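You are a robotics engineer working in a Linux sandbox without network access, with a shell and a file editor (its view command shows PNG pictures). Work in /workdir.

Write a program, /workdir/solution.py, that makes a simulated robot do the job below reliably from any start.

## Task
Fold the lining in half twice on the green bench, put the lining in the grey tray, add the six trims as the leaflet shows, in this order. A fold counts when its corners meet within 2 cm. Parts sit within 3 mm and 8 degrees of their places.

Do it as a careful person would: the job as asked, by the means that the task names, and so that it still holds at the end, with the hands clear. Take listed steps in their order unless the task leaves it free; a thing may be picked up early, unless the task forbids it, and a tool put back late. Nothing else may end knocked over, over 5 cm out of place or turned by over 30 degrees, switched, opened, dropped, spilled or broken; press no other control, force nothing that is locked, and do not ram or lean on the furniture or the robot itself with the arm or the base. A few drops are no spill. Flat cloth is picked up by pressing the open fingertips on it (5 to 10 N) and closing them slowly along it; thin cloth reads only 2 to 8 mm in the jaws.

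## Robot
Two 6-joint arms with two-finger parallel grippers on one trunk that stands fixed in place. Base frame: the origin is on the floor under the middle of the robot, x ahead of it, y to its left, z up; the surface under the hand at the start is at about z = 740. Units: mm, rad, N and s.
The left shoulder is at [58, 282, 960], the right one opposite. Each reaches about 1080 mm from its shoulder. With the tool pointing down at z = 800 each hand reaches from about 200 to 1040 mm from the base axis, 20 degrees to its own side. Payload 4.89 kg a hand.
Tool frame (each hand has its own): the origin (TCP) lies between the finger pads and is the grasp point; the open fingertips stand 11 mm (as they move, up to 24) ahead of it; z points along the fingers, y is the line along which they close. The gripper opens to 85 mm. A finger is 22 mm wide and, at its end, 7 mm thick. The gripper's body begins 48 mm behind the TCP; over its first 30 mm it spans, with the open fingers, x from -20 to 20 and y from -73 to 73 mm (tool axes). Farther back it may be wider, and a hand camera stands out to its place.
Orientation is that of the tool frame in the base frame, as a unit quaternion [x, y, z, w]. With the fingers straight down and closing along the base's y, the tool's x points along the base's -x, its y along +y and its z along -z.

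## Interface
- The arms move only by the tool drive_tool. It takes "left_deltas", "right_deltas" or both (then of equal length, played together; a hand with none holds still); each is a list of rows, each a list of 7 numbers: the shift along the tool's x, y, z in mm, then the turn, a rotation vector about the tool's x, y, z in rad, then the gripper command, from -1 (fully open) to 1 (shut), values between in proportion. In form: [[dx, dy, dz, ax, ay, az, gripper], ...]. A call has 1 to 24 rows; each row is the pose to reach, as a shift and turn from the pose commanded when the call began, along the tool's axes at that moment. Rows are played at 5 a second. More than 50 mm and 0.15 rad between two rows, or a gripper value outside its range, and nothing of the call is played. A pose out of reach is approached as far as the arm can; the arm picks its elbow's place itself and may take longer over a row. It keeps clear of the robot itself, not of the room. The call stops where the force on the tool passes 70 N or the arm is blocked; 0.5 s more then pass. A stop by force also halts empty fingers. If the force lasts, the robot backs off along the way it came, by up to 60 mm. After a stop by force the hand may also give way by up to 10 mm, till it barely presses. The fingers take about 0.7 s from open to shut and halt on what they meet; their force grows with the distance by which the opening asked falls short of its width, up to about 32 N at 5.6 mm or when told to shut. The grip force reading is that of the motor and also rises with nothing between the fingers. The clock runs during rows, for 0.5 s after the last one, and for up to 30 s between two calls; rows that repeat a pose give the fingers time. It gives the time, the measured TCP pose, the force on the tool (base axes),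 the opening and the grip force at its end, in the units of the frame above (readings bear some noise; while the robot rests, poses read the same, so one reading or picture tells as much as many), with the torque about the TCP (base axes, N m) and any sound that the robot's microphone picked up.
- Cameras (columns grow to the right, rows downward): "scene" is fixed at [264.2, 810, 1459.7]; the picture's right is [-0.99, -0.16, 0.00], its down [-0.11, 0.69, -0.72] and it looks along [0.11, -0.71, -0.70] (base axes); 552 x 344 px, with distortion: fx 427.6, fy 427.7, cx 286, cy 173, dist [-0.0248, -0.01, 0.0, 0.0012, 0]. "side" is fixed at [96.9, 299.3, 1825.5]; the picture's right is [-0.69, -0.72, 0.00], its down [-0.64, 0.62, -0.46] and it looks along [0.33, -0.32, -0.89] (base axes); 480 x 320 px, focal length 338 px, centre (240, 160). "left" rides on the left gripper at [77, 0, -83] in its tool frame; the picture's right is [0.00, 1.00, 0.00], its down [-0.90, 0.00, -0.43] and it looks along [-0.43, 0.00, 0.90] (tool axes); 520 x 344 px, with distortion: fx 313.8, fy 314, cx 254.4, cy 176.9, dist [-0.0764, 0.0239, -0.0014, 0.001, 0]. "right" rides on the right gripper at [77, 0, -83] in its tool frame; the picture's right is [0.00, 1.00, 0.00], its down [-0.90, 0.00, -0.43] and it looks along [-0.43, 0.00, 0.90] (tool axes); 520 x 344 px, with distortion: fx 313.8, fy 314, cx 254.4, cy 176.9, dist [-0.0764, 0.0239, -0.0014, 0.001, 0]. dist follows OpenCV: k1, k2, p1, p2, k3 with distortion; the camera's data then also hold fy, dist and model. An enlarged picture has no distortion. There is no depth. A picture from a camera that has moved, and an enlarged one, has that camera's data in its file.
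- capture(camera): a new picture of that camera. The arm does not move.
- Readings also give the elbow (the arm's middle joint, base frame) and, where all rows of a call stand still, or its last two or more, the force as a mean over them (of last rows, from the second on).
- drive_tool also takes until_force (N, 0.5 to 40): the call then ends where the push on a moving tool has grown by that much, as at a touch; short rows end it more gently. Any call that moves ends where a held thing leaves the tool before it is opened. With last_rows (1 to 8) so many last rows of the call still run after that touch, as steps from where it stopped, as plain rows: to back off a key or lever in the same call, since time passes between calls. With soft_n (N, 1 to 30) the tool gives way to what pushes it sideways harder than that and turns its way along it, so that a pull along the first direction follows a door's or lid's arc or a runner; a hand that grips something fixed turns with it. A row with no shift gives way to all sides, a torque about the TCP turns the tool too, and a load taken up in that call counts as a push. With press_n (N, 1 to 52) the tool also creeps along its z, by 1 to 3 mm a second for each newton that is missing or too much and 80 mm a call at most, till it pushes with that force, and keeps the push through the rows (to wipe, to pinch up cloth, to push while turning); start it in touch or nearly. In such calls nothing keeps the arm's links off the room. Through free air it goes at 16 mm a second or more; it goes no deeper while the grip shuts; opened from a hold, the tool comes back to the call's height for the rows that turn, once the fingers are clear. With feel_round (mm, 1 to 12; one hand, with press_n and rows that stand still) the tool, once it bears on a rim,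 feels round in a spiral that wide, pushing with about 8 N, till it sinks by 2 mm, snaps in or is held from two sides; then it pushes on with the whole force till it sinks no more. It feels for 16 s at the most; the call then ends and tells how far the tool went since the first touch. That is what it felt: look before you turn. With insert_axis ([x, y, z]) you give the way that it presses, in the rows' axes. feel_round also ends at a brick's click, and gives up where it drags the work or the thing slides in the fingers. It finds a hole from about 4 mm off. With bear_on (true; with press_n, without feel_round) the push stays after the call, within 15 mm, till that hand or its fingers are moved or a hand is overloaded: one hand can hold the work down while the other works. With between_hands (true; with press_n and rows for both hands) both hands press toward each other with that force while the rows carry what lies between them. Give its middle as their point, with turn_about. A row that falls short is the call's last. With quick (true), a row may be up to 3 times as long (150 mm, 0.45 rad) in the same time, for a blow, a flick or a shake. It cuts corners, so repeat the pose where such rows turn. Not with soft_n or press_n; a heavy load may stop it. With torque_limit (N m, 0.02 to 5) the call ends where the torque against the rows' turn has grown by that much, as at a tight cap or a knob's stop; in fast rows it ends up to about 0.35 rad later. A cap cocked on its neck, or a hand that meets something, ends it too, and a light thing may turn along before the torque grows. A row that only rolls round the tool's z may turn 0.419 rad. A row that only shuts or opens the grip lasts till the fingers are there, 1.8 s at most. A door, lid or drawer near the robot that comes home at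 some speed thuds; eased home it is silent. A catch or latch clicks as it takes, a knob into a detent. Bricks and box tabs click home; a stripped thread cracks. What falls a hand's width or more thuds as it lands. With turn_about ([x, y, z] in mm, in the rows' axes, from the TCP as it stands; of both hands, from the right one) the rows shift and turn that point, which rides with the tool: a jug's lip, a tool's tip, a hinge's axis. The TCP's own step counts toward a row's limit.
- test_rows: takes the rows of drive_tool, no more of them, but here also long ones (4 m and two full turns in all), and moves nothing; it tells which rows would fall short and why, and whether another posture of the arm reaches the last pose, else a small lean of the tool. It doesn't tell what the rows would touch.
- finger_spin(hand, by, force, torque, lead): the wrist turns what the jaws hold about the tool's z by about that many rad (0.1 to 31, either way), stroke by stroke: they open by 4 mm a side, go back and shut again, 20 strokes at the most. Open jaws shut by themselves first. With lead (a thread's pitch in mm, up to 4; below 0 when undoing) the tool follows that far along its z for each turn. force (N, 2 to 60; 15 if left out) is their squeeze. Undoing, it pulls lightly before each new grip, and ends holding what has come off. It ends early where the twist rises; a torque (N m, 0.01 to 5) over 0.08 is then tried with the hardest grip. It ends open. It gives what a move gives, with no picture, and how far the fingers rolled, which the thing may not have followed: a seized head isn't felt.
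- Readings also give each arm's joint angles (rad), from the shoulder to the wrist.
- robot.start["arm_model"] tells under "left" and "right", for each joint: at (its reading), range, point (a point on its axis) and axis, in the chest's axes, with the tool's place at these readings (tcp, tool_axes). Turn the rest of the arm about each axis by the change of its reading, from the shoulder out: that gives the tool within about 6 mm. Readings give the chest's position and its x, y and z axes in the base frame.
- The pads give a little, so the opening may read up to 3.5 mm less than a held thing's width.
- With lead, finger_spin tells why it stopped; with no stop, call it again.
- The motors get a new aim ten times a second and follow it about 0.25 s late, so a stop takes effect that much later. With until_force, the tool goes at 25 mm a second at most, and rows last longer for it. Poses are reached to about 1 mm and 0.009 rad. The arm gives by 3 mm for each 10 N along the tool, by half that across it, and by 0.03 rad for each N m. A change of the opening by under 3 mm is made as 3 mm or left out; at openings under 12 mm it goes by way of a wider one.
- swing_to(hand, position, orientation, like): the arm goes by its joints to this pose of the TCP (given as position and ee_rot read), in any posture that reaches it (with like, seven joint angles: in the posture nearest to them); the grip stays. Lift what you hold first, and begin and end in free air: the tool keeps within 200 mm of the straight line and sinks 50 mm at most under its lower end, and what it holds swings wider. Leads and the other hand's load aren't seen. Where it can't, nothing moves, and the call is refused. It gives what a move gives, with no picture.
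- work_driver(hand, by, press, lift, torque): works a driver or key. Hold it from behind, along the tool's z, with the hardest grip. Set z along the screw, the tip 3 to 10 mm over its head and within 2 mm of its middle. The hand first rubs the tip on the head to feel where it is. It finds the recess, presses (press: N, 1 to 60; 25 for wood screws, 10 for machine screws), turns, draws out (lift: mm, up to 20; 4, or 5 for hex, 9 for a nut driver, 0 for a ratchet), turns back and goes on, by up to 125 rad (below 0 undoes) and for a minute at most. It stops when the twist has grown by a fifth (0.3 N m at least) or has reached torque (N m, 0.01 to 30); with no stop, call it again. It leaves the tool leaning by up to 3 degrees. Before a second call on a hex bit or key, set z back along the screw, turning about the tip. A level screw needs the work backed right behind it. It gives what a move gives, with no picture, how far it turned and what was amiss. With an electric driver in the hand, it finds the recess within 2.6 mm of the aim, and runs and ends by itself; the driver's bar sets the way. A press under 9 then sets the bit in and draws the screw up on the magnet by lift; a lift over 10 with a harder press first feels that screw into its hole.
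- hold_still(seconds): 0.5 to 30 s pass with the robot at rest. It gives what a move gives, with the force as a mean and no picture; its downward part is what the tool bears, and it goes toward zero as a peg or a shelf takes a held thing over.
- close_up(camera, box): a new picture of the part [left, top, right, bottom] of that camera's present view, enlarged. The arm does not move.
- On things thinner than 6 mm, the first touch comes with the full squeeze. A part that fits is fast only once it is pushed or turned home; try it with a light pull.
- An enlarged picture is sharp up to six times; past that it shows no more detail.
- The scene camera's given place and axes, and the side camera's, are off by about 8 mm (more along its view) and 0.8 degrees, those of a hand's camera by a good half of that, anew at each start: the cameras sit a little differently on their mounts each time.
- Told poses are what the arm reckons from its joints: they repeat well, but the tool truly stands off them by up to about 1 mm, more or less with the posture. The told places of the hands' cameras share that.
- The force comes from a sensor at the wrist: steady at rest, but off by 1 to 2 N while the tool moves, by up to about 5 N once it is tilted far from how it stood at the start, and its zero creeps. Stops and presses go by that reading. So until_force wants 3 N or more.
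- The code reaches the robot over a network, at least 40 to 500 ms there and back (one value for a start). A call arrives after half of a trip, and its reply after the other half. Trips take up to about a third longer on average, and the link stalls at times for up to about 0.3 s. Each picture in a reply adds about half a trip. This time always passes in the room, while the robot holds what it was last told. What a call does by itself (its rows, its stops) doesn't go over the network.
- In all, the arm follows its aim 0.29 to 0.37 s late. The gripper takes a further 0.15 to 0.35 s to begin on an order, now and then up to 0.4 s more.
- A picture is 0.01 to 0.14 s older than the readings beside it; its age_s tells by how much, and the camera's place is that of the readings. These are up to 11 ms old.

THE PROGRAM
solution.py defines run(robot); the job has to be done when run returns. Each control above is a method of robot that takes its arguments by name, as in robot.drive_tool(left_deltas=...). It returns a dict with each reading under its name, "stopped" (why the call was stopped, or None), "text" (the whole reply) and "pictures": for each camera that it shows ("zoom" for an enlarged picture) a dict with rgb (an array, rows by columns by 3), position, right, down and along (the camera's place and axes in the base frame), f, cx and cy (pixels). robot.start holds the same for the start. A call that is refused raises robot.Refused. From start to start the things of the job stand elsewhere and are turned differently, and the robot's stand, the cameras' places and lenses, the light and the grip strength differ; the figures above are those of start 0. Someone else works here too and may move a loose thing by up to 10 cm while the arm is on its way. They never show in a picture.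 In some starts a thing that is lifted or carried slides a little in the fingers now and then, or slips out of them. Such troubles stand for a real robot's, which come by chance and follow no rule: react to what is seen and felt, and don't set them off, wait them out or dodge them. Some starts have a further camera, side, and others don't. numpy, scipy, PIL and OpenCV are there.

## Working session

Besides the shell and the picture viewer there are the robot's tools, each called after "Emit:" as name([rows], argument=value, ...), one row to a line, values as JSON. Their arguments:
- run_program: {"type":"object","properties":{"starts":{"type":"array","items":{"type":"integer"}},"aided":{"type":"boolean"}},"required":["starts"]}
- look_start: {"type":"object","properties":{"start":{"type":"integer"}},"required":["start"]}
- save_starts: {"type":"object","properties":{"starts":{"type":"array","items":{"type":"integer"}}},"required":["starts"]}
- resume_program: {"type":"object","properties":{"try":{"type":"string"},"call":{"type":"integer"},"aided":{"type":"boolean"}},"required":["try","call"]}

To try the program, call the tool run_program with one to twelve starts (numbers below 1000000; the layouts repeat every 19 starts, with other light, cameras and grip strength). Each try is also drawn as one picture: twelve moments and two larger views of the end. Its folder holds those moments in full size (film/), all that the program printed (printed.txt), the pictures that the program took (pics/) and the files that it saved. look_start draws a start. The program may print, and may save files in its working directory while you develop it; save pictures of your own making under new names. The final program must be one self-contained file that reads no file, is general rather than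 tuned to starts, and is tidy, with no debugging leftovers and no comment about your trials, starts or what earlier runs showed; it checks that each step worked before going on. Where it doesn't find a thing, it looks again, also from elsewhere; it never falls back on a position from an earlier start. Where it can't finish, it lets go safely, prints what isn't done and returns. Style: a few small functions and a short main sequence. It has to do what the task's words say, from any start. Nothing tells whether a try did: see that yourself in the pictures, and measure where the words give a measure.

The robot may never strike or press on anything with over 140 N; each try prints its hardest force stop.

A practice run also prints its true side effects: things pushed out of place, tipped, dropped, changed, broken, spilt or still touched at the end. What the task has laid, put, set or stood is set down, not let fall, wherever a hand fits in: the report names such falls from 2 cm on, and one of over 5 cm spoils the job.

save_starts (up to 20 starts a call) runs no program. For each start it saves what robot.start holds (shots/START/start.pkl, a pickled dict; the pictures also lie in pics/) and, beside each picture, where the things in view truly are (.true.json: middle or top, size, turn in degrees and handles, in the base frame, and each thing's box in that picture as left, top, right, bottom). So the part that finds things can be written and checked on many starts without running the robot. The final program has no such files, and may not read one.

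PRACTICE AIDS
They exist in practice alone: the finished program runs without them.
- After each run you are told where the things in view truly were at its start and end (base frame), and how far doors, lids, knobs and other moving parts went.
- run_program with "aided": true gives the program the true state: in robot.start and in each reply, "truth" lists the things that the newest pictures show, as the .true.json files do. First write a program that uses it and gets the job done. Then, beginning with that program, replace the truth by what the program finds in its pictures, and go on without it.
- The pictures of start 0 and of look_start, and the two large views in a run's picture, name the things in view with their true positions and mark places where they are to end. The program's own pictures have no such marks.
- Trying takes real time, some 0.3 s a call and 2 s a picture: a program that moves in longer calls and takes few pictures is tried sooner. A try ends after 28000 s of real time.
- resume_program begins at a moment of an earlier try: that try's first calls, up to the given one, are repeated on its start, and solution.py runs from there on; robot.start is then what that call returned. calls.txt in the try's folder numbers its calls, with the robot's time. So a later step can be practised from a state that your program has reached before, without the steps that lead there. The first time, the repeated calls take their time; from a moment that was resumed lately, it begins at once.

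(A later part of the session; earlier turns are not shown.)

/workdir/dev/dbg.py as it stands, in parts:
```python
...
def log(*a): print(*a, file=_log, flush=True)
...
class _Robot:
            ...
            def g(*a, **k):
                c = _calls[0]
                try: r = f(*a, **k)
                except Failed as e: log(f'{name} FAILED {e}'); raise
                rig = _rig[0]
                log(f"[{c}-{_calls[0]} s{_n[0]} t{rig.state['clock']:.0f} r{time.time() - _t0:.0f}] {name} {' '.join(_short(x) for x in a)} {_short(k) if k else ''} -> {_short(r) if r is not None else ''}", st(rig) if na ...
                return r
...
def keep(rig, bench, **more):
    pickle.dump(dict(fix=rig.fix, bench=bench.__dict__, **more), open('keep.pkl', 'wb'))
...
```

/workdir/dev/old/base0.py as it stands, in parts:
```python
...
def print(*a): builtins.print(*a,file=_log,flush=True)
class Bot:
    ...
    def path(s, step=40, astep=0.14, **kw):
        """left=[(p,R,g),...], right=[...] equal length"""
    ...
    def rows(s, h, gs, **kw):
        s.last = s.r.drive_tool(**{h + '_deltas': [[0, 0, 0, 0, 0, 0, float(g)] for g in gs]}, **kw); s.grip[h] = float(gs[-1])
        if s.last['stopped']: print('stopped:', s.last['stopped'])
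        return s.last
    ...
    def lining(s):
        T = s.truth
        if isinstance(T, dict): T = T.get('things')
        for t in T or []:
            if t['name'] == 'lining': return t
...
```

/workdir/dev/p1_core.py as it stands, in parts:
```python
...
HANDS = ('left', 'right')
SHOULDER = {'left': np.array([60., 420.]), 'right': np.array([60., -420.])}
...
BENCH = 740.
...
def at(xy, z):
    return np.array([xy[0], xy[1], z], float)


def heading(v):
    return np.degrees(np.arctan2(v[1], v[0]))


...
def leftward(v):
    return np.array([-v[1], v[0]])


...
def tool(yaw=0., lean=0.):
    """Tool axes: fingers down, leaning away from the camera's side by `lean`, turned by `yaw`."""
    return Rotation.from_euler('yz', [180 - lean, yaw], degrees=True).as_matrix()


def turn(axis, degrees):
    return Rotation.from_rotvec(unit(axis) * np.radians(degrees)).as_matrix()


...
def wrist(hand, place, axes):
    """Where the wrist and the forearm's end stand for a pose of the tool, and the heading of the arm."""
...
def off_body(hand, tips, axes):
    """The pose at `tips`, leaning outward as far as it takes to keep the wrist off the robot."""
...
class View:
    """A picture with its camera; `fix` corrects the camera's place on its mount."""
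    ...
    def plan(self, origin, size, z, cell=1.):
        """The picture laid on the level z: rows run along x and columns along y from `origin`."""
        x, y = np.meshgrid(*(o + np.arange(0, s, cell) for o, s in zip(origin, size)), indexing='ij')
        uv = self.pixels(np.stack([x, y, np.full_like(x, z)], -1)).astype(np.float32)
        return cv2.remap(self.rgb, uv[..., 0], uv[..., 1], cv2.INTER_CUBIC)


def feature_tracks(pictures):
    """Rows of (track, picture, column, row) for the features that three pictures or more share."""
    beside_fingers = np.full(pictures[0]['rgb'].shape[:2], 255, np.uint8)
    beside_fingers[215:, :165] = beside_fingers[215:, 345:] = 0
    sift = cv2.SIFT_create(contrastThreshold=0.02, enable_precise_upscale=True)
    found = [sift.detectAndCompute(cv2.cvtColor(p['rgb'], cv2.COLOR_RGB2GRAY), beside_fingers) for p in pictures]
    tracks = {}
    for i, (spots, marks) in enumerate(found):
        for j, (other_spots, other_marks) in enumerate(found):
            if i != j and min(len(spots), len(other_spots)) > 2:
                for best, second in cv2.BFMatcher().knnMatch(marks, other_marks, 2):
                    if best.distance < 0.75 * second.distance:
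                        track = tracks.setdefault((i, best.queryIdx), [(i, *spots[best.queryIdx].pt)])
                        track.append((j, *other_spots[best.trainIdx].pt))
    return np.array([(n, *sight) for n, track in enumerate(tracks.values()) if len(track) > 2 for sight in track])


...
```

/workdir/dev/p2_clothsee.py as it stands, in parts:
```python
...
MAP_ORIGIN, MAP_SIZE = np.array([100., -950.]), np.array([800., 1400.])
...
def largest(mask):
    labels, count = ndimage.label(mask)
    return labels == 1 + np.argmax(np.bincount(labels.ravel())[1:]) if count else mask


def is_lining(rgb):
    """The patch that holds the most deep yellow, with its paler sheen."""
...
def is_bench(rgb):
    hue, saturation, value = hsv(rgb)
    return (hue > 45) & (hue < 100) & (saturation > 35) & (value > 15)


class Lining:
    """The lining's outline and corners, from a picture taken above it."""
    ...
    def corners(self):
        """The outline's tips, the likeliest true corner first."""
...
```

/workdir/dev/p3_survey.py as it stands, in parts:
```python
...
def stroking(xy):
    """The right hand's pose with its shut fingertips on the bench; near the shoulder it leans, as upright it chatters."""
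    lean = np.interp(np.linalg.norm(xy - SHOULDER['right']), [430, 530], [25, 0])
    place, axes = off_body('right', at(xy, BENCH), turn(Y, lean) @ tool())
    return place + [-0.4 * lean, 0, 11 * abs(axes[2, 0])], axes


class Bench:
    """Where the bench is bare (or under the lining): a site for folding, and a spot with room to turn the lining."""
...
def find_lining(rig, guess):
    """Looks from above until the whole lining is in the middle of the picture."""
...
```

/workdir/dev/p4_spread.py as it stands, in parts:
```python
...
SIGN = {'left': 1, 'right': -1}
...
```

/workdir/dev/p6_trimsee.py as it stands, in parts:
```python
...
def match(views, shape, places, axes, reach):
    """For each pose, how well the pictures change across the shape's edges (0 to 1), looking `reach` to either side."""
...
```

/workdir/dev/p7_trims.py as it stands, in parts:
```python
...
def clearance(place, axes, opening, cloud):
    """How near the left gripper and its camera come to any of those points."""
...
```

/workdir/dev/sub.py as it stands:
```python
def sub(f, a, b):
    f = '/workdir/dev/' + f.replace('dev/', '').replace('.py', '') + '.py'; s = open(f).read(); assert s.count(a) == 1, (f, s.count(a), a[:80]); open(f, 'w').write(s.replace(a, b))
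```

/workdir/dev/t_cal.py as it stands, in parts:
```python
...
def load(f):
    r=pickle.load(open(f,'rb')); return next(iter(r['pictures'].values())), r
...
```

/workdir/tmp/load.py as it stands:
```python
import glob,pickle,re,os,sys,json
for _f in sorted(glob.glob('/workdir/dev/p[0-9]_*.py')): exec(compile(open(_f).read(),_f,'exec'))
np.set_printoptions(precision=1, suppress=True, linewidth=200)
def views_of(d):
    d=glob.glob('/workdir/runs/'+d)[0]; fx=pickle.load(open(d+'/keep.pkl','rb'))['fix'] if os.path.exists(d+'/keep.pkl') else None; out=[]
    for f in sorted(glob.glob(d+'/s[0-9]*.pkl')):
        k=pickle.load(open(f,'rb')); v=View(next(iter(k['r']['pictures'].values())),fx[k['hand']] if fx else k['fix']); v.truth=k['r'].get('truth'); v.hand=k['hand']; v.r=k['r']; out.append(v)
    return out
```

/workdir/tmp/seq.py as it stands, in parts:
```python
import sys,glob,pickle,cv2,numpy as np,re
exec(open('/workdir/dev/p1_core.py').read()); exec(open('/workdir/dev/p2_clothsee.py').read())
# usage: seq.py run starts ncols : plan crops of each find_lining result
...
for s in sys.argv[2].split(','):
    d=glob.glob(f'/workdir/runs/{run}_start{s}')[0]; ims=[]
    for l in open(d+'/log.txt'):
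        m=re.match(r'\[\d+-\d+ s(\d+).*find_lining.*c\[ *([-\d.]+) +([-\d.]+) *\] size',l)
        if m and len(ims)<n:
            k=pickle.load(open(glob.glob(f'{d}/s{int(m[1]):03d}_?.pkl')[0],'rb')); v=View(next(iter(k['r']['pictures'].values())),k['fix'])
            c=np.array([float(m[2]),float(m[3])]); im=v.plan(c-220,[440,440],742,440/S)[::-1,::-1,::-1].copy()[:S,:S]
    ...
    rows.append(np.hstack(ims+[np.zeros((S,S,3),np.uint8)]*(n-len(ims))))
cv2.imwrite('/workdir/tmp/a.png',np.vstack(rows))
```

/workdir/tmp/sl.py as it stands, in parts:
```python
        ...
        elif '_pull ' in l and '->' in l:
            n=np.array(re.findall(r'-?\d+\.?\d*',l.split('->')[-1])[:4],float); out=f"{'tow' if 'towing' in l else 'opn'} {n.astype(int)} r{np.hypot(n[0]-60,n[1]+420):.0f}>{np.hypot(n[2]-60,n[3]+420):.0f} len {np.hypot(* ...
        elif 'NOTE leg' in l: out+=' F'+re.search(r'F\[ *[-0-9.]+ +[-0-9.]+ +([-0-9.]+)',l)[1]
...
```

```bash
cd /workdir; cat > tmp/rc.py <<'E'
import re,glob,sys,numpy as np,ast
np.set_printoptions(precision=0,suppress=True,linewidth=200)
def arr(l,pre=''): return np.array(ast.literal_eval(re.search(pre+r'(\[\[.*?\]\])',l).group(1)),float)
def vec(s): return np.array([float(x) for x in s.replace(',',' ').split()])
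def f2(v): return '('+','.join(str(int(round(x))) for x in v)+')'
for run in sys.argv[1:]:
  for f in sorted(glob.glob(f'runs/{run}_*/log.txt')):
    L=open(f).read().split('\n')
    for i,l in enumerate(L):
        if '] second_fold' in l:
            try:
                last=lambda key:[x for x in L[:i] if key in x][-1]
                cl=last('NOTE corner'); est,top=[vec(x) for x in re.findall(r'\[([-\d. ]+)\]',cl.split('TRUE')[0])]; c=arr(cl,'TRUE '); k=np.argsort(np.linalg.norm(c-est,axis=1))
                h=[vec(a) for a in re.findall(r'array\(\[(.*?)\]\)',last('NOTE held'))]; d=[vec(a) for a in re.findall(r'array\(\[(.*?)\]\)',last('NOTE down'))]
                tl=last('NOTE tail'); ins=vec(re.findall(r'\[([-\d. ]+)\]',tl.split('TRUE')[0])[1])
                e=arr(next(x for x in L[i:] if '] find_lining' in x),'TRUE '); base=e[k[2:]].mean(0); t0=arr(tl,'TRUE ')[k[2:]].mean(0)
                print(f[5:-8].replace('_start',':'),'est-top',f2(est-top),'true-est',*[f2(c[j]-est) for j in k[:2]],'ins',f2(ins),'held',*map(f2,h),'g',re.search(r' g([\d.]+)',last('NOTE held'))[1],'down',*map(f2,d),'| base moved',f2((base-t0)[:2]),'flap',*[f2((e[j]-base)[:2]) for j in k[:2]])
            except Exception as ex: print(f,'?',ex)
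E
python3 tmp/rc.py 055 057 061 064
```

```text
055:380 est-top (65,65,-109) true-est (2,2,1) (2,-2,0) ins (30,22) held (-30,-6,-20) (-33,1,-23) g 2.1 down (-28,-21,-2) (-31,-4,-18) | base moved (0,9) flap (8,1) (4,-1)
055:382 est-top (70,62,-111) true-est (-6,0,-6) (8,4,8) ins (30,21) held (-33,2,-18) (-30,-4,-30) g 2.0 down (-25,-24,-4) (-31,8,-16) | base moved (-2,12) flap (10,9) (2,-9)
055:383 est-top (78,60,-109) true-est (-3,-1,-4) (7,2,7) ins (30,22) held (-31,0,-18) (-29,-3,-27) g 2.4 down (-25,-21,2) (-19,0,-28) | base moved (-1,16) flap (9,1) (1,-13)
055:384 est-top (76,56,-113) true-est (-3,0,0) (4,6,9) ins (30,21) held (-29,2,-21) (-26,-4,-31) g 2.0 down (-24,13,-20) (-19,-1,-31) | base moved (-1,6) flap (6,-3) (0,-14)
055:388 est-top (72,56,-123) true-est (-5,2,4) (6,8,16) ins (30,20) held (-26,1,-23) (-24,0,-35) g 2.0 down (-25,-22,-1) (-16,0,-31) | base moved (-2,16) flap (5,-6) (-3,-21)
055:389 est-top (67,57,-117) true-est (0,0,-2) (0,-2,2) ins (30,20) held (-29,-4,-19) (-32,1,-18) g 2.1 down (-25,-2,-21) (-28,-19,-1) | base moved (0,2) flap (4,0) (-3,-8)
055:390 est-top (70,70,-106) true-est (0,1,-1) (2,-3,-5) ins (30,24) held (-33,1,-20) (-31,-3,-27) g 2.5 down (-24,-3,-23) (-28,-21,-3) | base moved (-2,18) flap (1,-8) (10,5)
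055:393 est-top (79,62,-107) true-est (2,0,3) (2,-10,0) ins (29,22) held (-28,-3,-14) (-29,-2,-23) g 2.0 down (-27,-5,-12) (-27,-17,1) | base moved (0,12) flap (7,-2) (3,0)
055:395 est-top (73,62,-103) true-est (11,0,0) (-4,-4,-14) ins (30,24) held (-37,1,-14) (-35,-5,-24) g 2.1 down (-28,-25,-4) (-32,-23,-3) | base moved (0,15) flap (8,0) (12,15)
055:397 est-top (85,55,-111) true-est (-1,2,2) (-2,-3,-2) ins (30,20) held (-31,-1,-16) (-29,-3,-24) g 2.5 down (-23,-1,-24) (-28,8,-15) | base moved (0,12) flap (-4,-8) (2,2)
057:381 est-top (35,42,-132) true-est (-2,1,-3) (1,-4,0) ins (29,15) held (-26,12,-20) (-30,-1,-22) g 1.9 down (-24,-17,0) (-28,-16,1) | base moved (3,10) flap (6,-10) (2,-12)
057:384 est-top (75,63,-113) true-est (-2,0,0) (4,4,10) ins (30,22) held (-29,0,-22) (-26,-3,-30) g 2.0 down (-18,-25,-3) (-26,-20,-4) | base moved (-4,-4) flap (22,-30) (14,-36)
057:385 est-top (77,63,-103) true-est (6,1,2) (-4,-1,-10) ins (30,22) held (-35,1,-16) (-32,-4,-24) g 2.0 down (-24,-24,-5) (-28,-21,-4) | base moved (0,10) flap (10,-1) (14,9)
057:385 est-top (56,49,-128) true-est (5,-7,-8) (-4,11,21) ins (29,17) held (-16,0,-36) (-40,2,-15) g 2.0 down (-16,-22,-14) (-11,0,-37) | base moved (4,-16) flap (14,-10) (-8,-28)
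057:387 est-top (70,64,-111) true-est (0,1,1) (1,-1,-3) ins (30,22) held (-29,-3,-24) (-32,1,-20) g 2.0 down (-30,-18,2) (-25,-9,-23) | base moved (0,16) flap (0,-13) (6,-2)
057:391 est-top (68,62,-112) true-est (-12,0,-10) (14,2,10) ins (30,22) held (-32,3,-18) (-30,-4,-28) g 1.9 down (-25,-8,-28) (-34,-2,-18) | base moved (0,8) flap (8,5) (0,-9)
057:392 est-top (70,60,-112) true-est (1,1,2) (4,-4,-2) ins (30,22) held (-32,1,-18) (-29,-3,-26) g 2.1 down (-29,10,-16) (-22,0,-27) | base moved (0,14) flap (1,-10) (7,4)
057:394 est-top (70,63,-111) true-est (0,2,0) (2,-2,-3) ins (30,22) held (-32,2,-19) (-30,-3,-24) g 2.1 down (-26,-20,-1) (-30,-16,0) | base moved (-2,16) flap (4,-11) (10,0)
057:394 est-top (75,64,-109) true-est (1,1,2) (-11,-3,19) ins (30,23) held (-9,0,-30) (-30,-1,-26) g 2.1 down (-4,-1,-28) (-20,0,-28) | base moved (0,9) flap (-4,-16) (-23,-19)
057:395 est-top (47,51,-137) true-est (-9,-3,5) (6,9,17) ins (30,17) held (-21,-1,-11) (-23,-1,-28) g 2.1 down (-23,1,-11) (-14,0,-24) | base moved (-3,20) flap (-2,-8) (-6,-26)
057:398 est-top (73,58,-114) true-est (2,3,4) (2,1,4) ins (30,21) held (-28,-3,-23) (-30,-1,-24) g 2.0 down (-24,-21,-2) (-28,-2,-19) | base moved (0,10) flap (7,0) (5,-3)
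061:457 est-top (77,62,-108) true-est (2,2,1) (3,2,2) ins (29,22) held (-30,-4,-25) (-31,-4,-24) g 2.0 down (-24,-23,-3) (-28,-22,-4) | base moved (0,6) flap (8,2) (7,-2)
061:458 est-top (75,59,-113) true-est (-13,2,13) (17,0,-7) ins (30,20) held (-15,0,-28) (-44,-13,-19) g 2.0 down (-26,-17,-2) (-16,0,-28) | base moved (1,2) flap (-7,-7) (17,-3)
runs/061_start461/log.txt ? 
runs/061_start464/log.txt ? 
runs/061_start466/log.txt ? 
064:475 est-top (34,47,-129) true-est (-2,-1,-2) (-3,-1,-5) ins (30,16) held (-31,8,-14) (-32,-3,-24) g 2.0 down (-26,12,-15) (-30,-15,0) | base moved (-2,6) flap (8,-37) (10,-39)
064:477 est-top (74,62,-109) true-est (1,3,1) (2,-4,-6) ins (30,16) held (-33,3,-9) (-32,-4,-19) g 2.0 down (-27,-13,2) (-23,0,-21) | base moved (-2,20) flap (4,-20) (9,-3)
064:478 est-top (62,62,-113) true-est (2,0,3) (5,-2,-3) ins (30,22) held (-33,-5,-18) (-33,1,-22) g 2.0 down (-22,-22,3) (-25,-26,-2) | base moved (-1,6) flap (13,2) (11,-2)
064:479 est-top (79,60,-111) true-est (-2,0,1) (3,4,9) ins (30,22) held (-29,2,-22) (-26,-2,-28) g 2.0 down (-28,-20,1) (-24,-1,-28) | base moved (0,11) flap (6,-6) (0,-18)
064:480 est-top (70,63,-110) true-est (2,0,3) (4,-2,0) ins (30,22) held (-30,-8,-20) (-29,6,-23) g 1.9 down (-27,-20,-2) (-32,-4,-18) | base moved (0,6) flap (10,4) (8,0)
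064:482 est-top (70,62,-112) true-est (2,1,3) (4,-3,-2) ins (30,21) held (-32,2,-19) (-29,-3,-24) g 2.0 down (-24,0,-25) (-30,11,-17) | base moved (0,14) flap (-8,-14) (2,-4)
064:484 est-top (42,45,-116) true-est (10,-2,-4) (-11,4,4) ins (29,14) held (-24,-12,-9) (-22,0,-20) g 2.1 down (-7,23,5) (-17,0,-22) | base moved (2,12) flap (-7,25) (1,-16)
064:485 est-top (69,64,-111) true-est (0,2,2) (3,-2,2) ins (30,17) held (-30,-5,-15) (-30,4,-20) g 1.9 down (-24,-16,1) (-26,0,-16) | base moved (-1,4) flap (5,-8) (2,-6)
```

```bash
cd /workdir; cat > tmp/seq2.py <<'E'
import sys,glob,pickle,cv2,numpy as np,re
exec(open('/workdir/dev/p1_core.py').read()); exec(open('/workdir/dev/p2_clothsee.py').read())
# usage: seq2.py run start:first,... ncols size [stride]: plan crops of find_lining results, with the pull that follows
run=sys.argv[1]; n=int(sys.argv[3]); S=int(sys.argv[4]); rows=[]
for s in sys.argv[2].split(','):
    s,first=(s+':0').split(':')[:2]
    d=glob.glob(f'/workdir/runs/{run}_start{s}')[0]; ims=[]; k0=0; c=None
    for l in open(d+'/log.txt').read().replace('\n [',' [').split('\n'):
        m=re.match(r'\[\d+-\d+ s(\d+).*find_lining.*c\[ *([-\d.]+) +([-\d.]+) *\] size',l)
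        if m:
            k0+=1; c=None
            if k0<=int(first) or len(ims)>=n: continue
            k=pickle.load(open(glob.glob(f'{d}/s{int(m[1]):03d}_?.pkl')[0],'rb')); v=View(next(iter(k['r']['pictures'].values())),k['fix'])
            c=np.array([float(m[2]),float(m[3])]); im=v.plan(c-240,[480,480],742,480/S)[:S,:S][::-1,::-1,::-1].copy()
            cv2.putText(im,f'{s} s{m[1]} {c[0]:.0f},{c[1]:.0f}',(2,10),0,.35,(255,255,255)); ims.append(im)
        elif '] slide' in l and c is not None:
            p=np.array(re.findall(r'-?\d+\.?\d*',l.split('] slide')[1])[:4],float).reshape(2,2); q=((c+240-p)*S/480).astype(int)[:,::-1]
            cv2.arrowedLine(ims[-1],tuple(map(int,q[0])),tuple(map(int,q[1])),(0,0,255),1,tipLength=.2)
    rows.append(np.hstack(ims+[np.zeros((S,S,3),np.uint8)]*(n-len(ims))))
cv2.imwrite('/workdir/tmp/a.png',np.vstack(rows))
E
python3 tmp/seq2.py 057 381:8,385:11,386:11,386:20,394:14,396:14,396:23 9 155; grep -h "RESULT flat" runs/064_start475/log.txt
```

```text
RESULT flat [[348, -525, 741], [387, -238, 741], [697, -277, 741], [650, -589, 741]] sides [308, 289, 312, 315] open 0.98 top 755.0 {}
```

View /workdir/tmp/a.png

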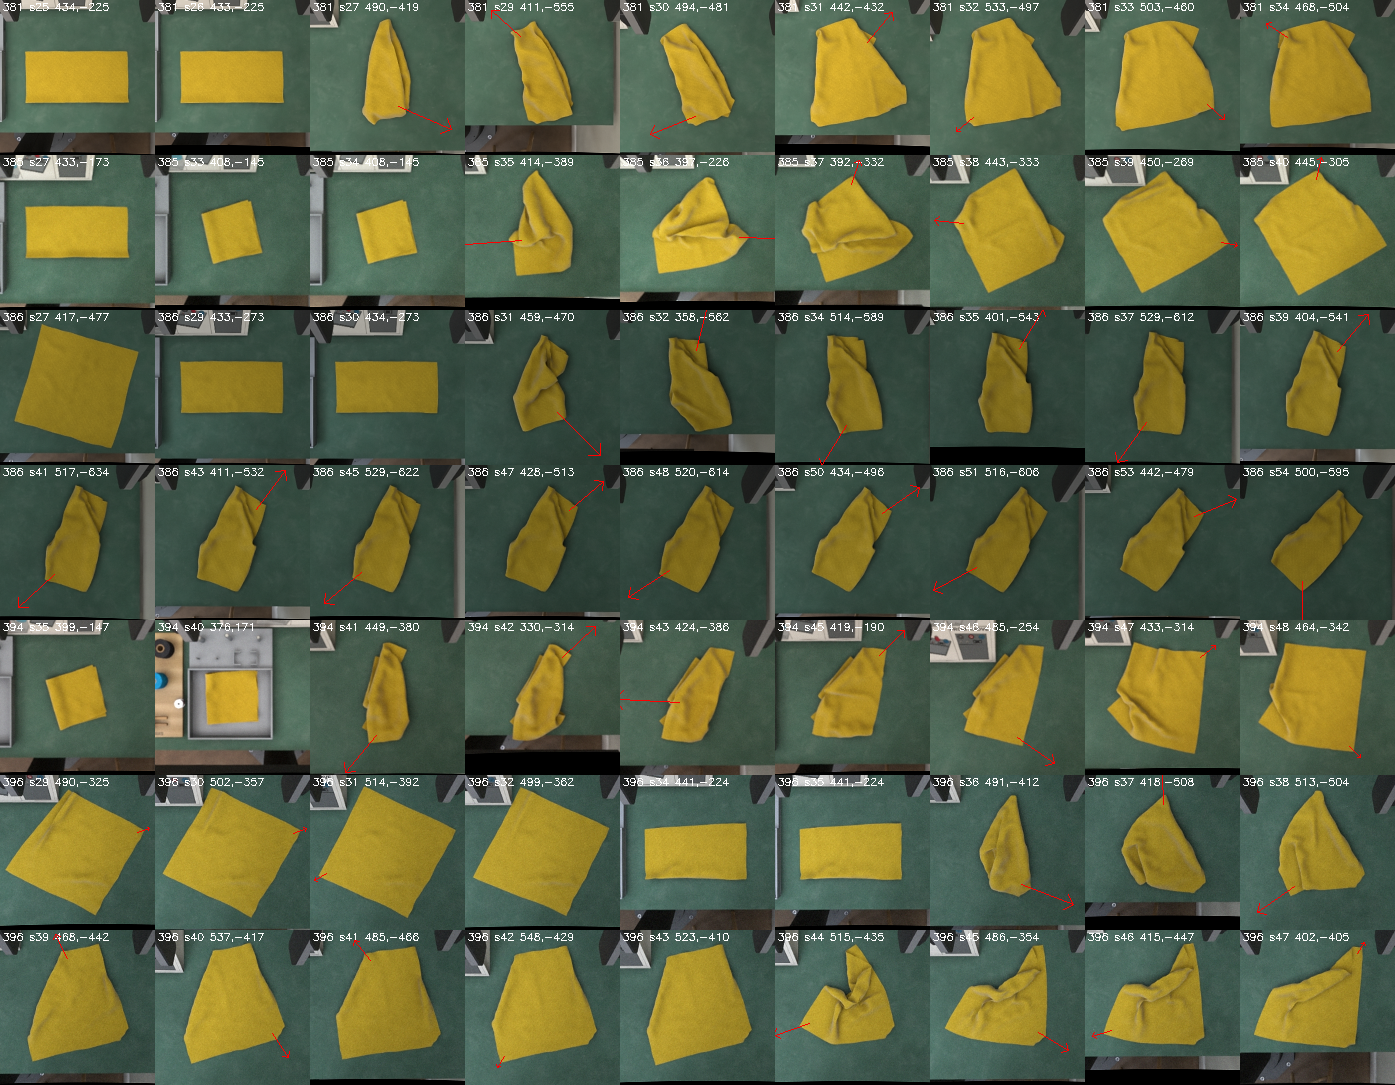

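```bash
cd /workdir
cat > tmp/collect.py <<'E'
exec(open('/workdir/tmp/load.py').read())
out=[]
for run in sys.argv[1:]:
  for f in sorted(glob.glob(f'/workdir/runs/{run}_*/log.txt')):
    d=os.path.dirname(f); L=open(f).read().split('\n'); prev=''
    for i,l in enumerate(L):
        m=re.match(r'\[\d+-\d+ s(\d+).*find_lining.*area ([\d.]+)',l)
        if m:
            nxt=next((x for x in L[i+1:] if re.match(r'\[\d+-\d+ s\d+ t\d+ r\d+\] (find_lining|first_fold|raise_end|put_in_tray)',x)),'')
            pre=next((x for x in L[i-1::-1] if re.match(r'\[\d+-\d+ s\d+ t\d+ r\d+\] (slide|first_fold|second_fold|unfold|survey)',x)),'')
            kind='strip' if 'first_fold' in pre else 'packet' if 'second_fold' in pre else 'last' if 'first_fold' in nxt else 'spread'
            out.append((d,int(m[1]),kind,float(m[2])))
pickle.dump(out,open('/workdir/tmp/states.pkl','wb')); print(len(out))
E
python3 tmp/collect.py 055 057 061 064
cat > tmp/t1.py <<'E'
exec(open('/workdir/tmp/load.py').read())
def get(d,n):
    k=pickle.load(open(glob.glob(f'{d}/s{n:03d}_?.pkl')[0],'rb')); v=View(next(iter(k['r']['pictures'].values())),k['fix'])
    return v,np.array([t for t in k['r']['truth'] if t['name']=='lining'][0]['own_corners'])
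if __name__=='__main__':
  E=[]
  for d,n,kind,a in pickle.load(open('tmp/states.pkl','rb')):
    if kind!='last': continue
    v,c=get(d,n); L=Lining(v); fr=np.c_[L.ahead,L.across]; s=''
    for q in sorted([q for q in L.corners() if q.doubt<4],key=lambda q:heading(q.place-L.middle)):
        p=(q.place-L.middle)@fr; k=np.argmin(np.linalg.norm(c[:,:2]-q.place,axis=1)); e=((q.place-c[k,:2])@fr)*np.sign(p)
        s+=f" {'+' if p[0]>0 else '-'}{'+' if p[1]>0 else '-'} d{q.doubt:.1f} in{np.round(L.size/2-np.abs(p)).astype(int)}"
        if q.doubt<2: E.append([*e,*(q.place-c[k,:2])])
    print(d[14:17],d[-3:],n,L.size.round(),s)
  E=np.array(E); print(np.median(E,0),E.std(0))
E
python3 tmp/t1.py
```

```text
754
055 380 30 [313. 316.]  -- d1.0 in[4 3] +- d2.6 in[ 0 24] ++ d1.2 in[4 5]
055 382 23 [317. 319.]  -- d1.2 in[7 4] +- d0.9 in[5 5] ++ d0.8 in[1 2] -+ d1.0 in[ 2 10]
055 383 29 [318. 315.]  +- d1.0 in[3 4] ++ d1.7 in[2 8] -+ d0.8 in[3 6]
055 384 29 [318. 318.]  -- d1.0 in[2 3] +- d1.0 in[ 2 12] ++ d0.9 in[1 7] -+ d0.9 in[6 7]
055 388 26 [315. 322.]  -- d1.3 in[9 5] +- d1.1 in[4 9] ++ d0.8 in[1 3] -+ d0.8 in[ 1 11]
055 389 23 [314. 317.]  -- d1.0 in[ 3 10] +- d0.9 in[4 2] ++ d1.5 in[12  5] -+ d0.9 in[7 4]
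055 390 25 [316. 313.]  -- d0.9 in[6 3] +- d1.0 in[4 9] ++ d2.0 in[5 6] -+ d0.7 in[3 2]
055 392 21 [313. 312.]  -- d1.1 in[3 5] +- d1.0 in[2 3] ++ d1.6 in[70  4] -+ d1.0 in[18  6]
055 393 23 [320. 319.]  -- d1.4 in[14 14] +- d1.2 in[3 4] ++ d1.0 in[8 3] -+ d0.8 in[2 2]
055 395 21 [317. 319.]  -- d1.2 in[2 6] +- d0.9 in[5 5] ++ d0.9 in[1 2] -+ d1.1 in[2 6]
055 397 25 [316. 318.]  -- d0.9 in[3 3] +- d0.9 in[3 5] ++ d2.1 in[18  3] -+ d3.8 in[84  3]
057 381 23 [315. 317.]  -- d1.6 in[30  3] +- d1.0 in[5 4] ++ d1.1 in[1 3] -+ d0.8 in[2 5]
057 381 43 [319. 315.]  -- d1.1 in[6 4] ++ d1.2 in[4 7] -+ d1.3 in[5 5]
057 384 28 [318. 318.]  -- d1.9 in[6 7] +- d0.8 in[9 3] ++ d0.8 in[2 2] -+ d0.8 in[4 5]
057 385 25 [316. 313.]  -- d2.4 in[ 3 57] +- d1.0 in[4 3] ++ d0.6 in[2 1] -+ d0.8 in[2 5]
057 385 48 [314. 316.]  -- d1.0 in[2 4] ++ d1.0 in[12  7] -+ d0.8 in[8 3]
057 386 27 [315. 317.]  -- d1.1 in[6 7] +- d0.9 in[2 8] ++ d0.7 in[2 1] -+ d1.0 in[4 2]
057 387 25 [316. 318.]  -- d1.2 in[7 6] +- d0.8 in[5 5] ++ d0.7 in[1 2] -+ d0.8 in[3 3]
057 391 22 [317. 316.]  -- d1.0 in[3 5] +- d0.9 in[3 3] ++ d1.1 in[1 2] -+ d0.8 in[6 3]
057 392 25 [317. 321.]  -- d1.3 in[4 3] +- d0.9 in[2 6] ++ d0.8 in[1 6] -+ d0.9 in[ 5 11]
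057 394 27 [317. 318.]  -- d1.1 in[4 3] +- d1.1 in[4 6] ++ d0.6 in[2 1] -+ d0.8 in[5 3]
057 394 57 [318. 317.]  -- d1.0 in[4 3] +- d2.0 in[84  9] ++ d0.9 in[2 9] -+ d0.8 in[4 3]
057 395 21 [317. 316.]  -- d1.7 in[8 5] +- d0.9 in[6 3] ++ d0.7 in[2 1] -+ d1.3 in[ 5 11]
057 396 32 [323. 316.]  -- d1.2 in[21  5] +- d1.2 in[2 4] ++ d1.0 in[ 9 11] -+ d0.8 in[2 2]
057 398 24 [319. 312.]  -- d1.0 in[9 3] ++ d1.0 in[5 4] -+ d2.3 in[ 2 24]
061 457 31 [316. 312.]  -+ d2.7 in[ 2 41] -- d0.9 in[7 3] +- d2.8 in[38 24] ++ d1.2 in[6 3]
061 458 30 [311. 311.]  -- d1.2 in[ 3 10] +- d0.8 in[ 2 11] ++ d0.9 in[50  3] -+ d1.0 in[18  1]
061 461 34 [316. 314.]  -- d1.0 in[2 5] +- d1.0 in[ 2 11] -+ d0.9 in[8 3]
061 462 36 [315. 317.]  -- d1.1 in[6 8] +- d0.8 in[2 5] ++ d0.7 in[1 3] -+ d0.9 in[3 3]
061 464 35 [315. 318.]  -- d2.4 in[31  5] +- d0.9 in[10  3] ++ d1.0 in[1 6] -+ d1.1 in[5 6]
061 466 32 [315. 313.]  -- d2.9 in[78  1] +- d1.0 in[10  4] ++ d1.6 in[1 1] -+ d0.9 in[4 5]
064 475 33 [319. 316.]  -- d1.1 in[ 1 11] +- d0.9 in[6 2] ++ d0.8 in[3 2] -+ d0.9 in[8 6]
064 476 27 [318. 316.]  +- d0.9 in[8 2] ++ d0.8 in[1 3] -+ d1.0 in[3 3]
064 477 32 [318. 319.]  -- d1.2 in[5 3] +- d2.5 in[15  8] ++ d0.8 in[2 3] -+ d1.0 in[3 8]
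064 478 37 [317. 318.]  -- d1.0 in[3 7] +- d0.8 in[2 2] ++ d0.7 in[6 4] -+ d1.0 in[4 4]
064 479 31 [315. 313.]  +- d1.0 in[6 1] ++ d1.0 in[7 3] -+ d0.9 in[4 2]
064 480 29 [317. 316.]  -- d1.0 in[7 3] +- d1.9 in[ 1 21] ++ d0.8 in[1 6] -+ d1.1 in[7 6]
064 481 29 [316. 316.]  -- d1.1 in[4 7] +- d0.9 in[5 4] ++ d1.4 in[4 4] -+ d0.9 in[5 2]
064 482 34 [319. 317.]  -- d0.9 in[2 4] +- d0.9 in[7 8] ++ d2.0 in[2 2] -+ d1.0 in[5 2]
064 483 35 [322. 314.]  -- d1.0 in[1 6] ++ d1.1 in[3 4] -+ d1.4 in[16  7]
064 484 29 [318. 320.]  -- d2.1 in[10  3] +- d1.0 in[3 5] ++ d0.7 in[1 2] -+ d0.8 in[ 8 10]
064 485 30 [310. 311.]  -- d1.2 in[5 3] +- d2.2 in[20 14] ++ d0.9 in[3 2] -+ d2.6 in[68  2]
[-1.7 -1.7 -0.2  0.7] [9.2 4.8 8.6 5.7]
```

```bash
cd /workdir; cp dev/p4_spread.py dev/old/p4_v2.py; cp dev/p5_fold.py dev/old/p5_v2.py; cp dev/p3_survey.py dev/old/p3_v2.py
cat > tmp/t2.py <<'E'
exec(open('/workdir/tmp/t1.py').read().split("if __name__")[0])
def middle_line(lining, ahead):
    frame = np.c_[ahead, leftward(ahead)]
    outline = (lining.outline - lining.middle) @ frame
    half = np.ptp(outline, axis=0) / 2
    sharp = [(corner.place - lining.middle) @ frame for corner in lining.corners() if corner.doubt < 2.5]
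    ends = {}
    for hand in HANDS:
        mine = np.array([along for along, aside in sharp if SIGN[hand] * aside > half[1] - 14 and abs(along) > half[0] - 10])
        edge = outline[(np.abs(outline[:, 0]) < 50) & (SIGN[hand] * outline[:, 1] > 0)]
        if not len(mine) or np.abs(edge[:, 1]).min() < half[1] - 12 or np.abs(2 * half - 317).max() > 8:
            return None
        along = np.average(mine - np.sign(mine) * 156, weights=np.exp((np.abs(mine) - 156) / 6))
        ends[hand] = lining.edge(lining.middle + along * ahead, SIGN[hand] * leftward(ahead))
    return ends
for d,n,kind,a in pickle.load(open('tmp/states.pkl','rb')):
    if kind!='last': continue
    v,c=get(d,n); L=Lining(v); s=''
    for ahead in (L.ahead, L.across*np.sign(L.across[0])):
        e=middle_line(L,ahead); s+=f' | {heading(ahead):4.0f}'
        if e:
            for p in e.values():
                k=min(range(4),key=lambda k:np.linalg.norm((c[k]+c[k-1])[:2]/2-p)); a,b=(k,k-1) if c[k,:2]@ahead>c[k-1,:2]@ahead else (k-1,k)
                s+=' (%.0f %.0f)'%tuple(np.linalg.norm(c[q,:2]-p) for q in (a,b))
    print(d[14:17],d[-3:],s)
E
python3 tmp/t2.py
```

```text
055 380  |   40 (155 99) (153 161) |  -50
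055 382  |   22 (159 159) (155 152) |  -68 (159 157) (159 150)
055 383  |  -25 (158 160) (157 134) |   65 (159 103) (153 154)
055 384  |   39 (158 158) (159 157) |  -51
055 388  |   21 (158 159) (155 150) |  -69 (157 157) (159 151)
055 389  |   21 (125 158) (155 155) |  -69 (158 157) (152 154)
055 390  |  -22 |   68 (156 156) (153 149)
055 392  |   12 |  -78
055 393  |  -39 (157 157) (158 145) |   51 (157 148) (155 157)
055 395  |   22 (158 158) (155 155) |  -68 (158 157) (155 155)
055 397  |   -2 |   88 (105 158) (146 159)
057 381  |  -10 (158 158) (159 110) |   80 (157 145) (158 157)
057 381  |   42 (157 156) (111 159) |  -48
057 384  |  -12 (160 157) (152 147) |   78 (154 152) (158 158)
057 385  |  -10 (159 157) (158 141) |   80 (158 77) (156 156)
057 385  |   30 (126 157) (118 158) |  -60 (101 157) (157 156)
057 386  |  -16 (158 156) (156 154) |   74 (158 154) (158 155)
057 387  |  -19 (158 159) (154 154) |   71 (157 156) (158 157)
057 391  |   14 (157 157) (157 156) |  -76 (158 157) (156 155)
057 392  |   37 (157 158) (156 157) |  -53 (156 156) (158 152)
057 394  |  -20 (159 156) (157 157) |   70 (158 157) (157 157)
057 394  |   42 (158 159) (37 157) |  -48
057 395  |   30 (158 156) (153 153) |  -60 (158 158) (157 147)
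057 396  |  -26 (158 158) (158 146) |   64
057 398  |   40 (158 149) (126 156) |  -50
061 457  |   37 (157 143) (119 159) |  -53
061 458  |   16 |  -74
061 461  |  -43 |   47
061 462  |  -10 (158 159) (156 154) |   80 (156 153) (157 156)
061 464  |   23 (157 157) (157 101) |  -67 (157 155) (140 156)
061 466  |   -3 |   87 (158 109) (155 157)
064 475  |   -8 (158 154) (158 152) |   82 (158 132) (157 158)
064 476  |   35 (156 161) (155 133) |  -55 (158 158) (132 158)
064 477  |   41 (157 158) (143 158) |  -49 (157 157) (158 154)
064 478  |   38 (156 154) (159 157) |  -52 (157 158) (154 156)
064 479  |   22 (151 154) (157 115) |  -68 (157 154) (103 157)
064 480  |   45 (158 156) (158 158) |  -45
064 481  |   -5 (155 156) (154 155) |   85 (157 154) (156 156)
064 482  |   -9 (158 158) (156 156) |   81 (157 158) (155 155)
064 483  |   41 (158 149) (126 157) |  -49
064 484  |   39 (157 156) (158 152) |  -51 (159 158) (157 152)
064 485  |   38 (159 52) (132 158) |  -52
```

```bash
cd /workdir; cat > tmp/ed.py <<'E'
from sub import sub
sub('p3_survey','''def stroking(xy):
    """The right hand's pose with its shut fingertips on the bench; near the shoulder it leans, as upright it chatters."""
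    lean = np.interp(np.linalg.norm(xy - SHOULDER['right']), [430, 530], [25, 0])
    place, axes = off_body('right', at(xy, BENCH), turn(Y, lean) @ tool())
    return place + [-0.4 * lean, 0, 11 * abs(axes[2, 0])], axes


''','')
sub('p3_survey','''        bare = np.any([ndimage.binary_opening(is_bench(plan) | is_lining(plan)) for plan in plans], 0)
        bare = ndimage.binary_fill_holes(largest(ndimage.binary_closing(bare, iterations=2)))
        self.clearance = 4 * ndimage.distance_transform_edt(bare)
''','''        bare = np.any([ndimage.binary_opening(is_bench(plan) | ndimage.binary_fill_holes(is_lining(plan))) for plan in plans], 0)
        bare = largest(ndimage.binary_closing(bare, iterations=2))
        self.clearance = 4 * (ndimage.distance_transform_edt(bare) - ndimage.distance_transform_edt(~bare))
''')
sub('p3_survey','''wrist('right', *stroking(xy))''','''wrist('right', *off_body('right', at(xy, BENCH), tool()))''')
E
PYTHONPATH=dev python3 tmp/ed.py
cat > tmp/t3.py <<'E'
exec(open('/workdir/tmp/load.py').read())
ims=[]
for d in sorted(glob.glob('runs/064_*')+glob.glob('runs/057_*')):
    n=int(re.search(r' s(\d+) .*survey',open(d+'/log.txt').read())[1]); fx=pickle.load(open(d+'/keep.pkl','rb')); vs=[]
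    for f in sorted(glob.glob(d+'/s[0-9]*.pkl'))[:n]:
        k=pickle.load(open(f,'rb')); vs.append(View(next(iter(k['r']['pictures'].values())),fx['fix'][k['hand']]))
        for t in k['r'].get('truth') or []:
            if t['name']=='grey tray': tray=np.array(t['centre'][:2])
    b=Bench(vs); print(d[5:],tray,'site',b.site-tray,'old',fx['bench']['site']-tray,'spot',b.spot,'wall',b.wall-tray[1],round(b.clearance.max()))
    pickle.dump(b.__dict__,open(f'tmp/bench_{d[-3:]}.pkl','wb'))
    im=cv2.cvtColor(np.clip(b.clearance+60*(b.clearance>0),0,255).astype(np.uint8),cv2.COLOR_GRAY2BGR)
    for p,c in ((b.site,(0,0,255)),(b.spot,(255,0,0))): cv2.circle(im,tuple(int(x) for x in ((p-MAP_ORIGIN)/4)[::-1]),3,c,-1)
    ims.append(im[::-1,::-1])
cv2.imwrite('tmp/a.png',np.vstack([np.hstack(ims[i:i+4]) for i in range(8,24,4)]))
E
python3 tmp/t3.py
```

```text
Traceback (most recent call last):
  File "/workdir/tmp/t3.py", line 8, in <module>
    if t['name']=='grey tray': tray=np.array(t['centre'][:2])
                                             ~^^^^^^^^^^
KeyError: 'centre'
```

View /workdir/tmp/a.png

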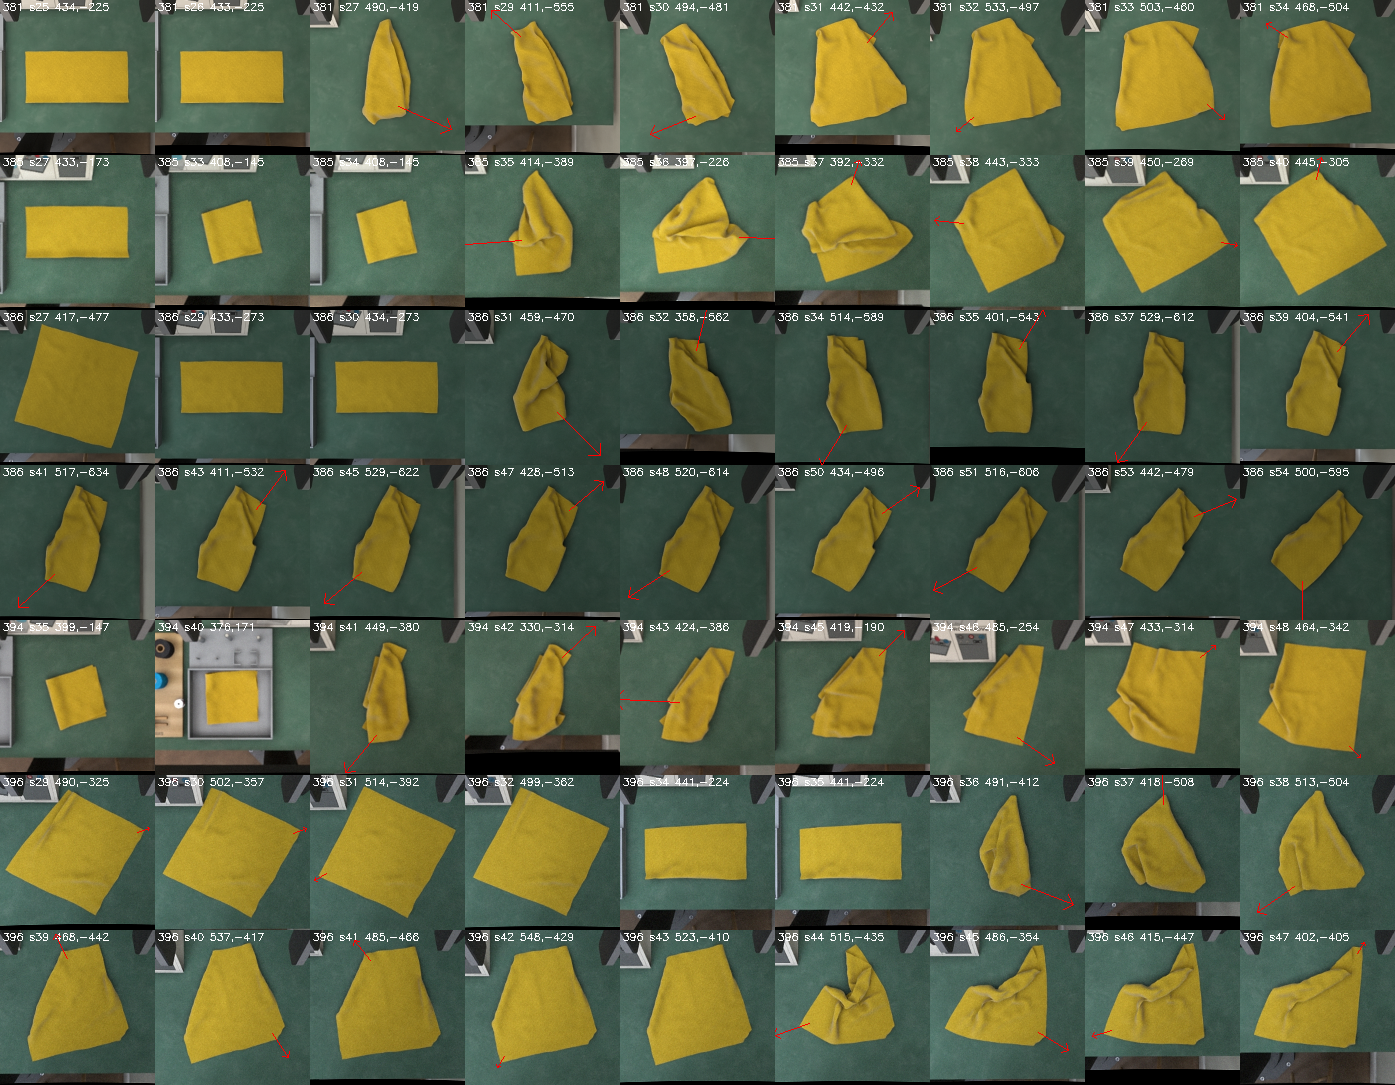

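```bash
cd /workdir; sed -i "s/if t\['name'\]=='grey tray': /if t['name']=='grey tray' and 'centre' in t: /" tmp/t3.py; python3 tmp/t3.py
```

```text
057_start381 [470. 120.] site [ -16.6 -346.2] old [ -16.6 -346.2] spot [ 488. -426.] wall -898.0 268
057_start384 [420. 170.] site [ -16.6 -344.2] old [ -16.6 -344.2] spot [ 436. -402.] wall -896.0 260
057_start385 [420. 170.] site [ -15.7 -344.5] old [ -15.7 -344.5] spot [ 440. -374.] wall -900.0 272
057_start386 [420.  70.] site [ -16. -344.] old [ -16. -344.] spot [ 440. -478.] wall -896.0 270
057_start387 [420.  70.] site [ -17.7 -344.7] old [ -17.7 -344.7] spot [ 440. -478.] wall -896.0 268
057_start391 [420. 170.] site [ -16.6 -344.2] old [ -16.6 -344.2] spot [ 436. -374.] wall -896.0 270
057_start392 [470. 120.] site [ -16.6 -346.2] old [ -16.6 -346.2] spot [ 484. -418.] wall -898.0 272
057_start394 [420. 170.] site [ -12.6 -348.3] old [ -12.6 -348.3] spot [ 444. -382.] wall -896.0 268
057_start395 [470. 120.] site [ -16.6 -346.2] old [ -16.6 -346.2] spot [ 488. -426.] wall -898.0 272
057_start396 [470. 120.] site [ -16.6 -342.2] old [ -16.6 -342.2] spot [ 488. -418.] wall -894.0 272
057_start397 [420. 170.] site [ -14. -344.] old [ -14. -344.] spot [ 440. -434.] wall -896.0 248
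057_start398 [470. 120.] site [ -19.8 -346.4] old [ -19.8 -346.4] spot [ 488. -426.] wall -898.0 272
064_start475 [420. 170.] site [ -15.7 -344.5] old [ -15.7 -344.5] spot [ 440. -378.] wall -896.0 268
064_start476 [470. 120.] site [ -14.6 -346.3] old [ -14.6 -346.3] spot [ 492. -426.] wall -896.0 270
064_start477 [420. 170.] site [ -16. -344.] old [ -16. -344.] spot [ 436. -370.] wall -896.0 272
064_start478 [520.  70.] site [ -16.6 -344.2] old [ -16.6 -344.2] spot [ 536. -474.] wall -896.0 264
064_start479 [420. 170.] site [ -14.6 -344.2] old [ -14.6 -344.2] spot [ 440. -402.] wall -896.0 260
064_start480 [420. 170.] site [ -16. -348.] old [ -16. -348.] spot [ 440. -378.] wall -896.0 268
064_start481 [420.  70.] site [ -16.6 -344.3] old [ -16.6 -344.3] spot [ 440. -478.] wall -900.0 269
064_start482 [420.  70.] site [ -18.6 -344.2] old [ -18.6 -344.2] spot [ 436. -474.] wall -896.0 270
064_start483 [470. 120.] site [ -16.6 -346.2] old [ -16.6 -346.2] spot [ 488. -422.] wall -898.0 272
064_start484 [420. 220.] site [ -14. -338.] old [ -16. -226.] spot [ 432. -222.] wall -898.0 300
064_start485 [470. 120.] site [ -17.7 -346.5] old [ -17.7 -346.5] spot [ 488. -430.] wall -898.0 268
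064_start486 [420. 170.] site [ -18.6 -344.2] old [ -18.6 -344.2] spot [ 436. -374.] wall -900.0 272
```

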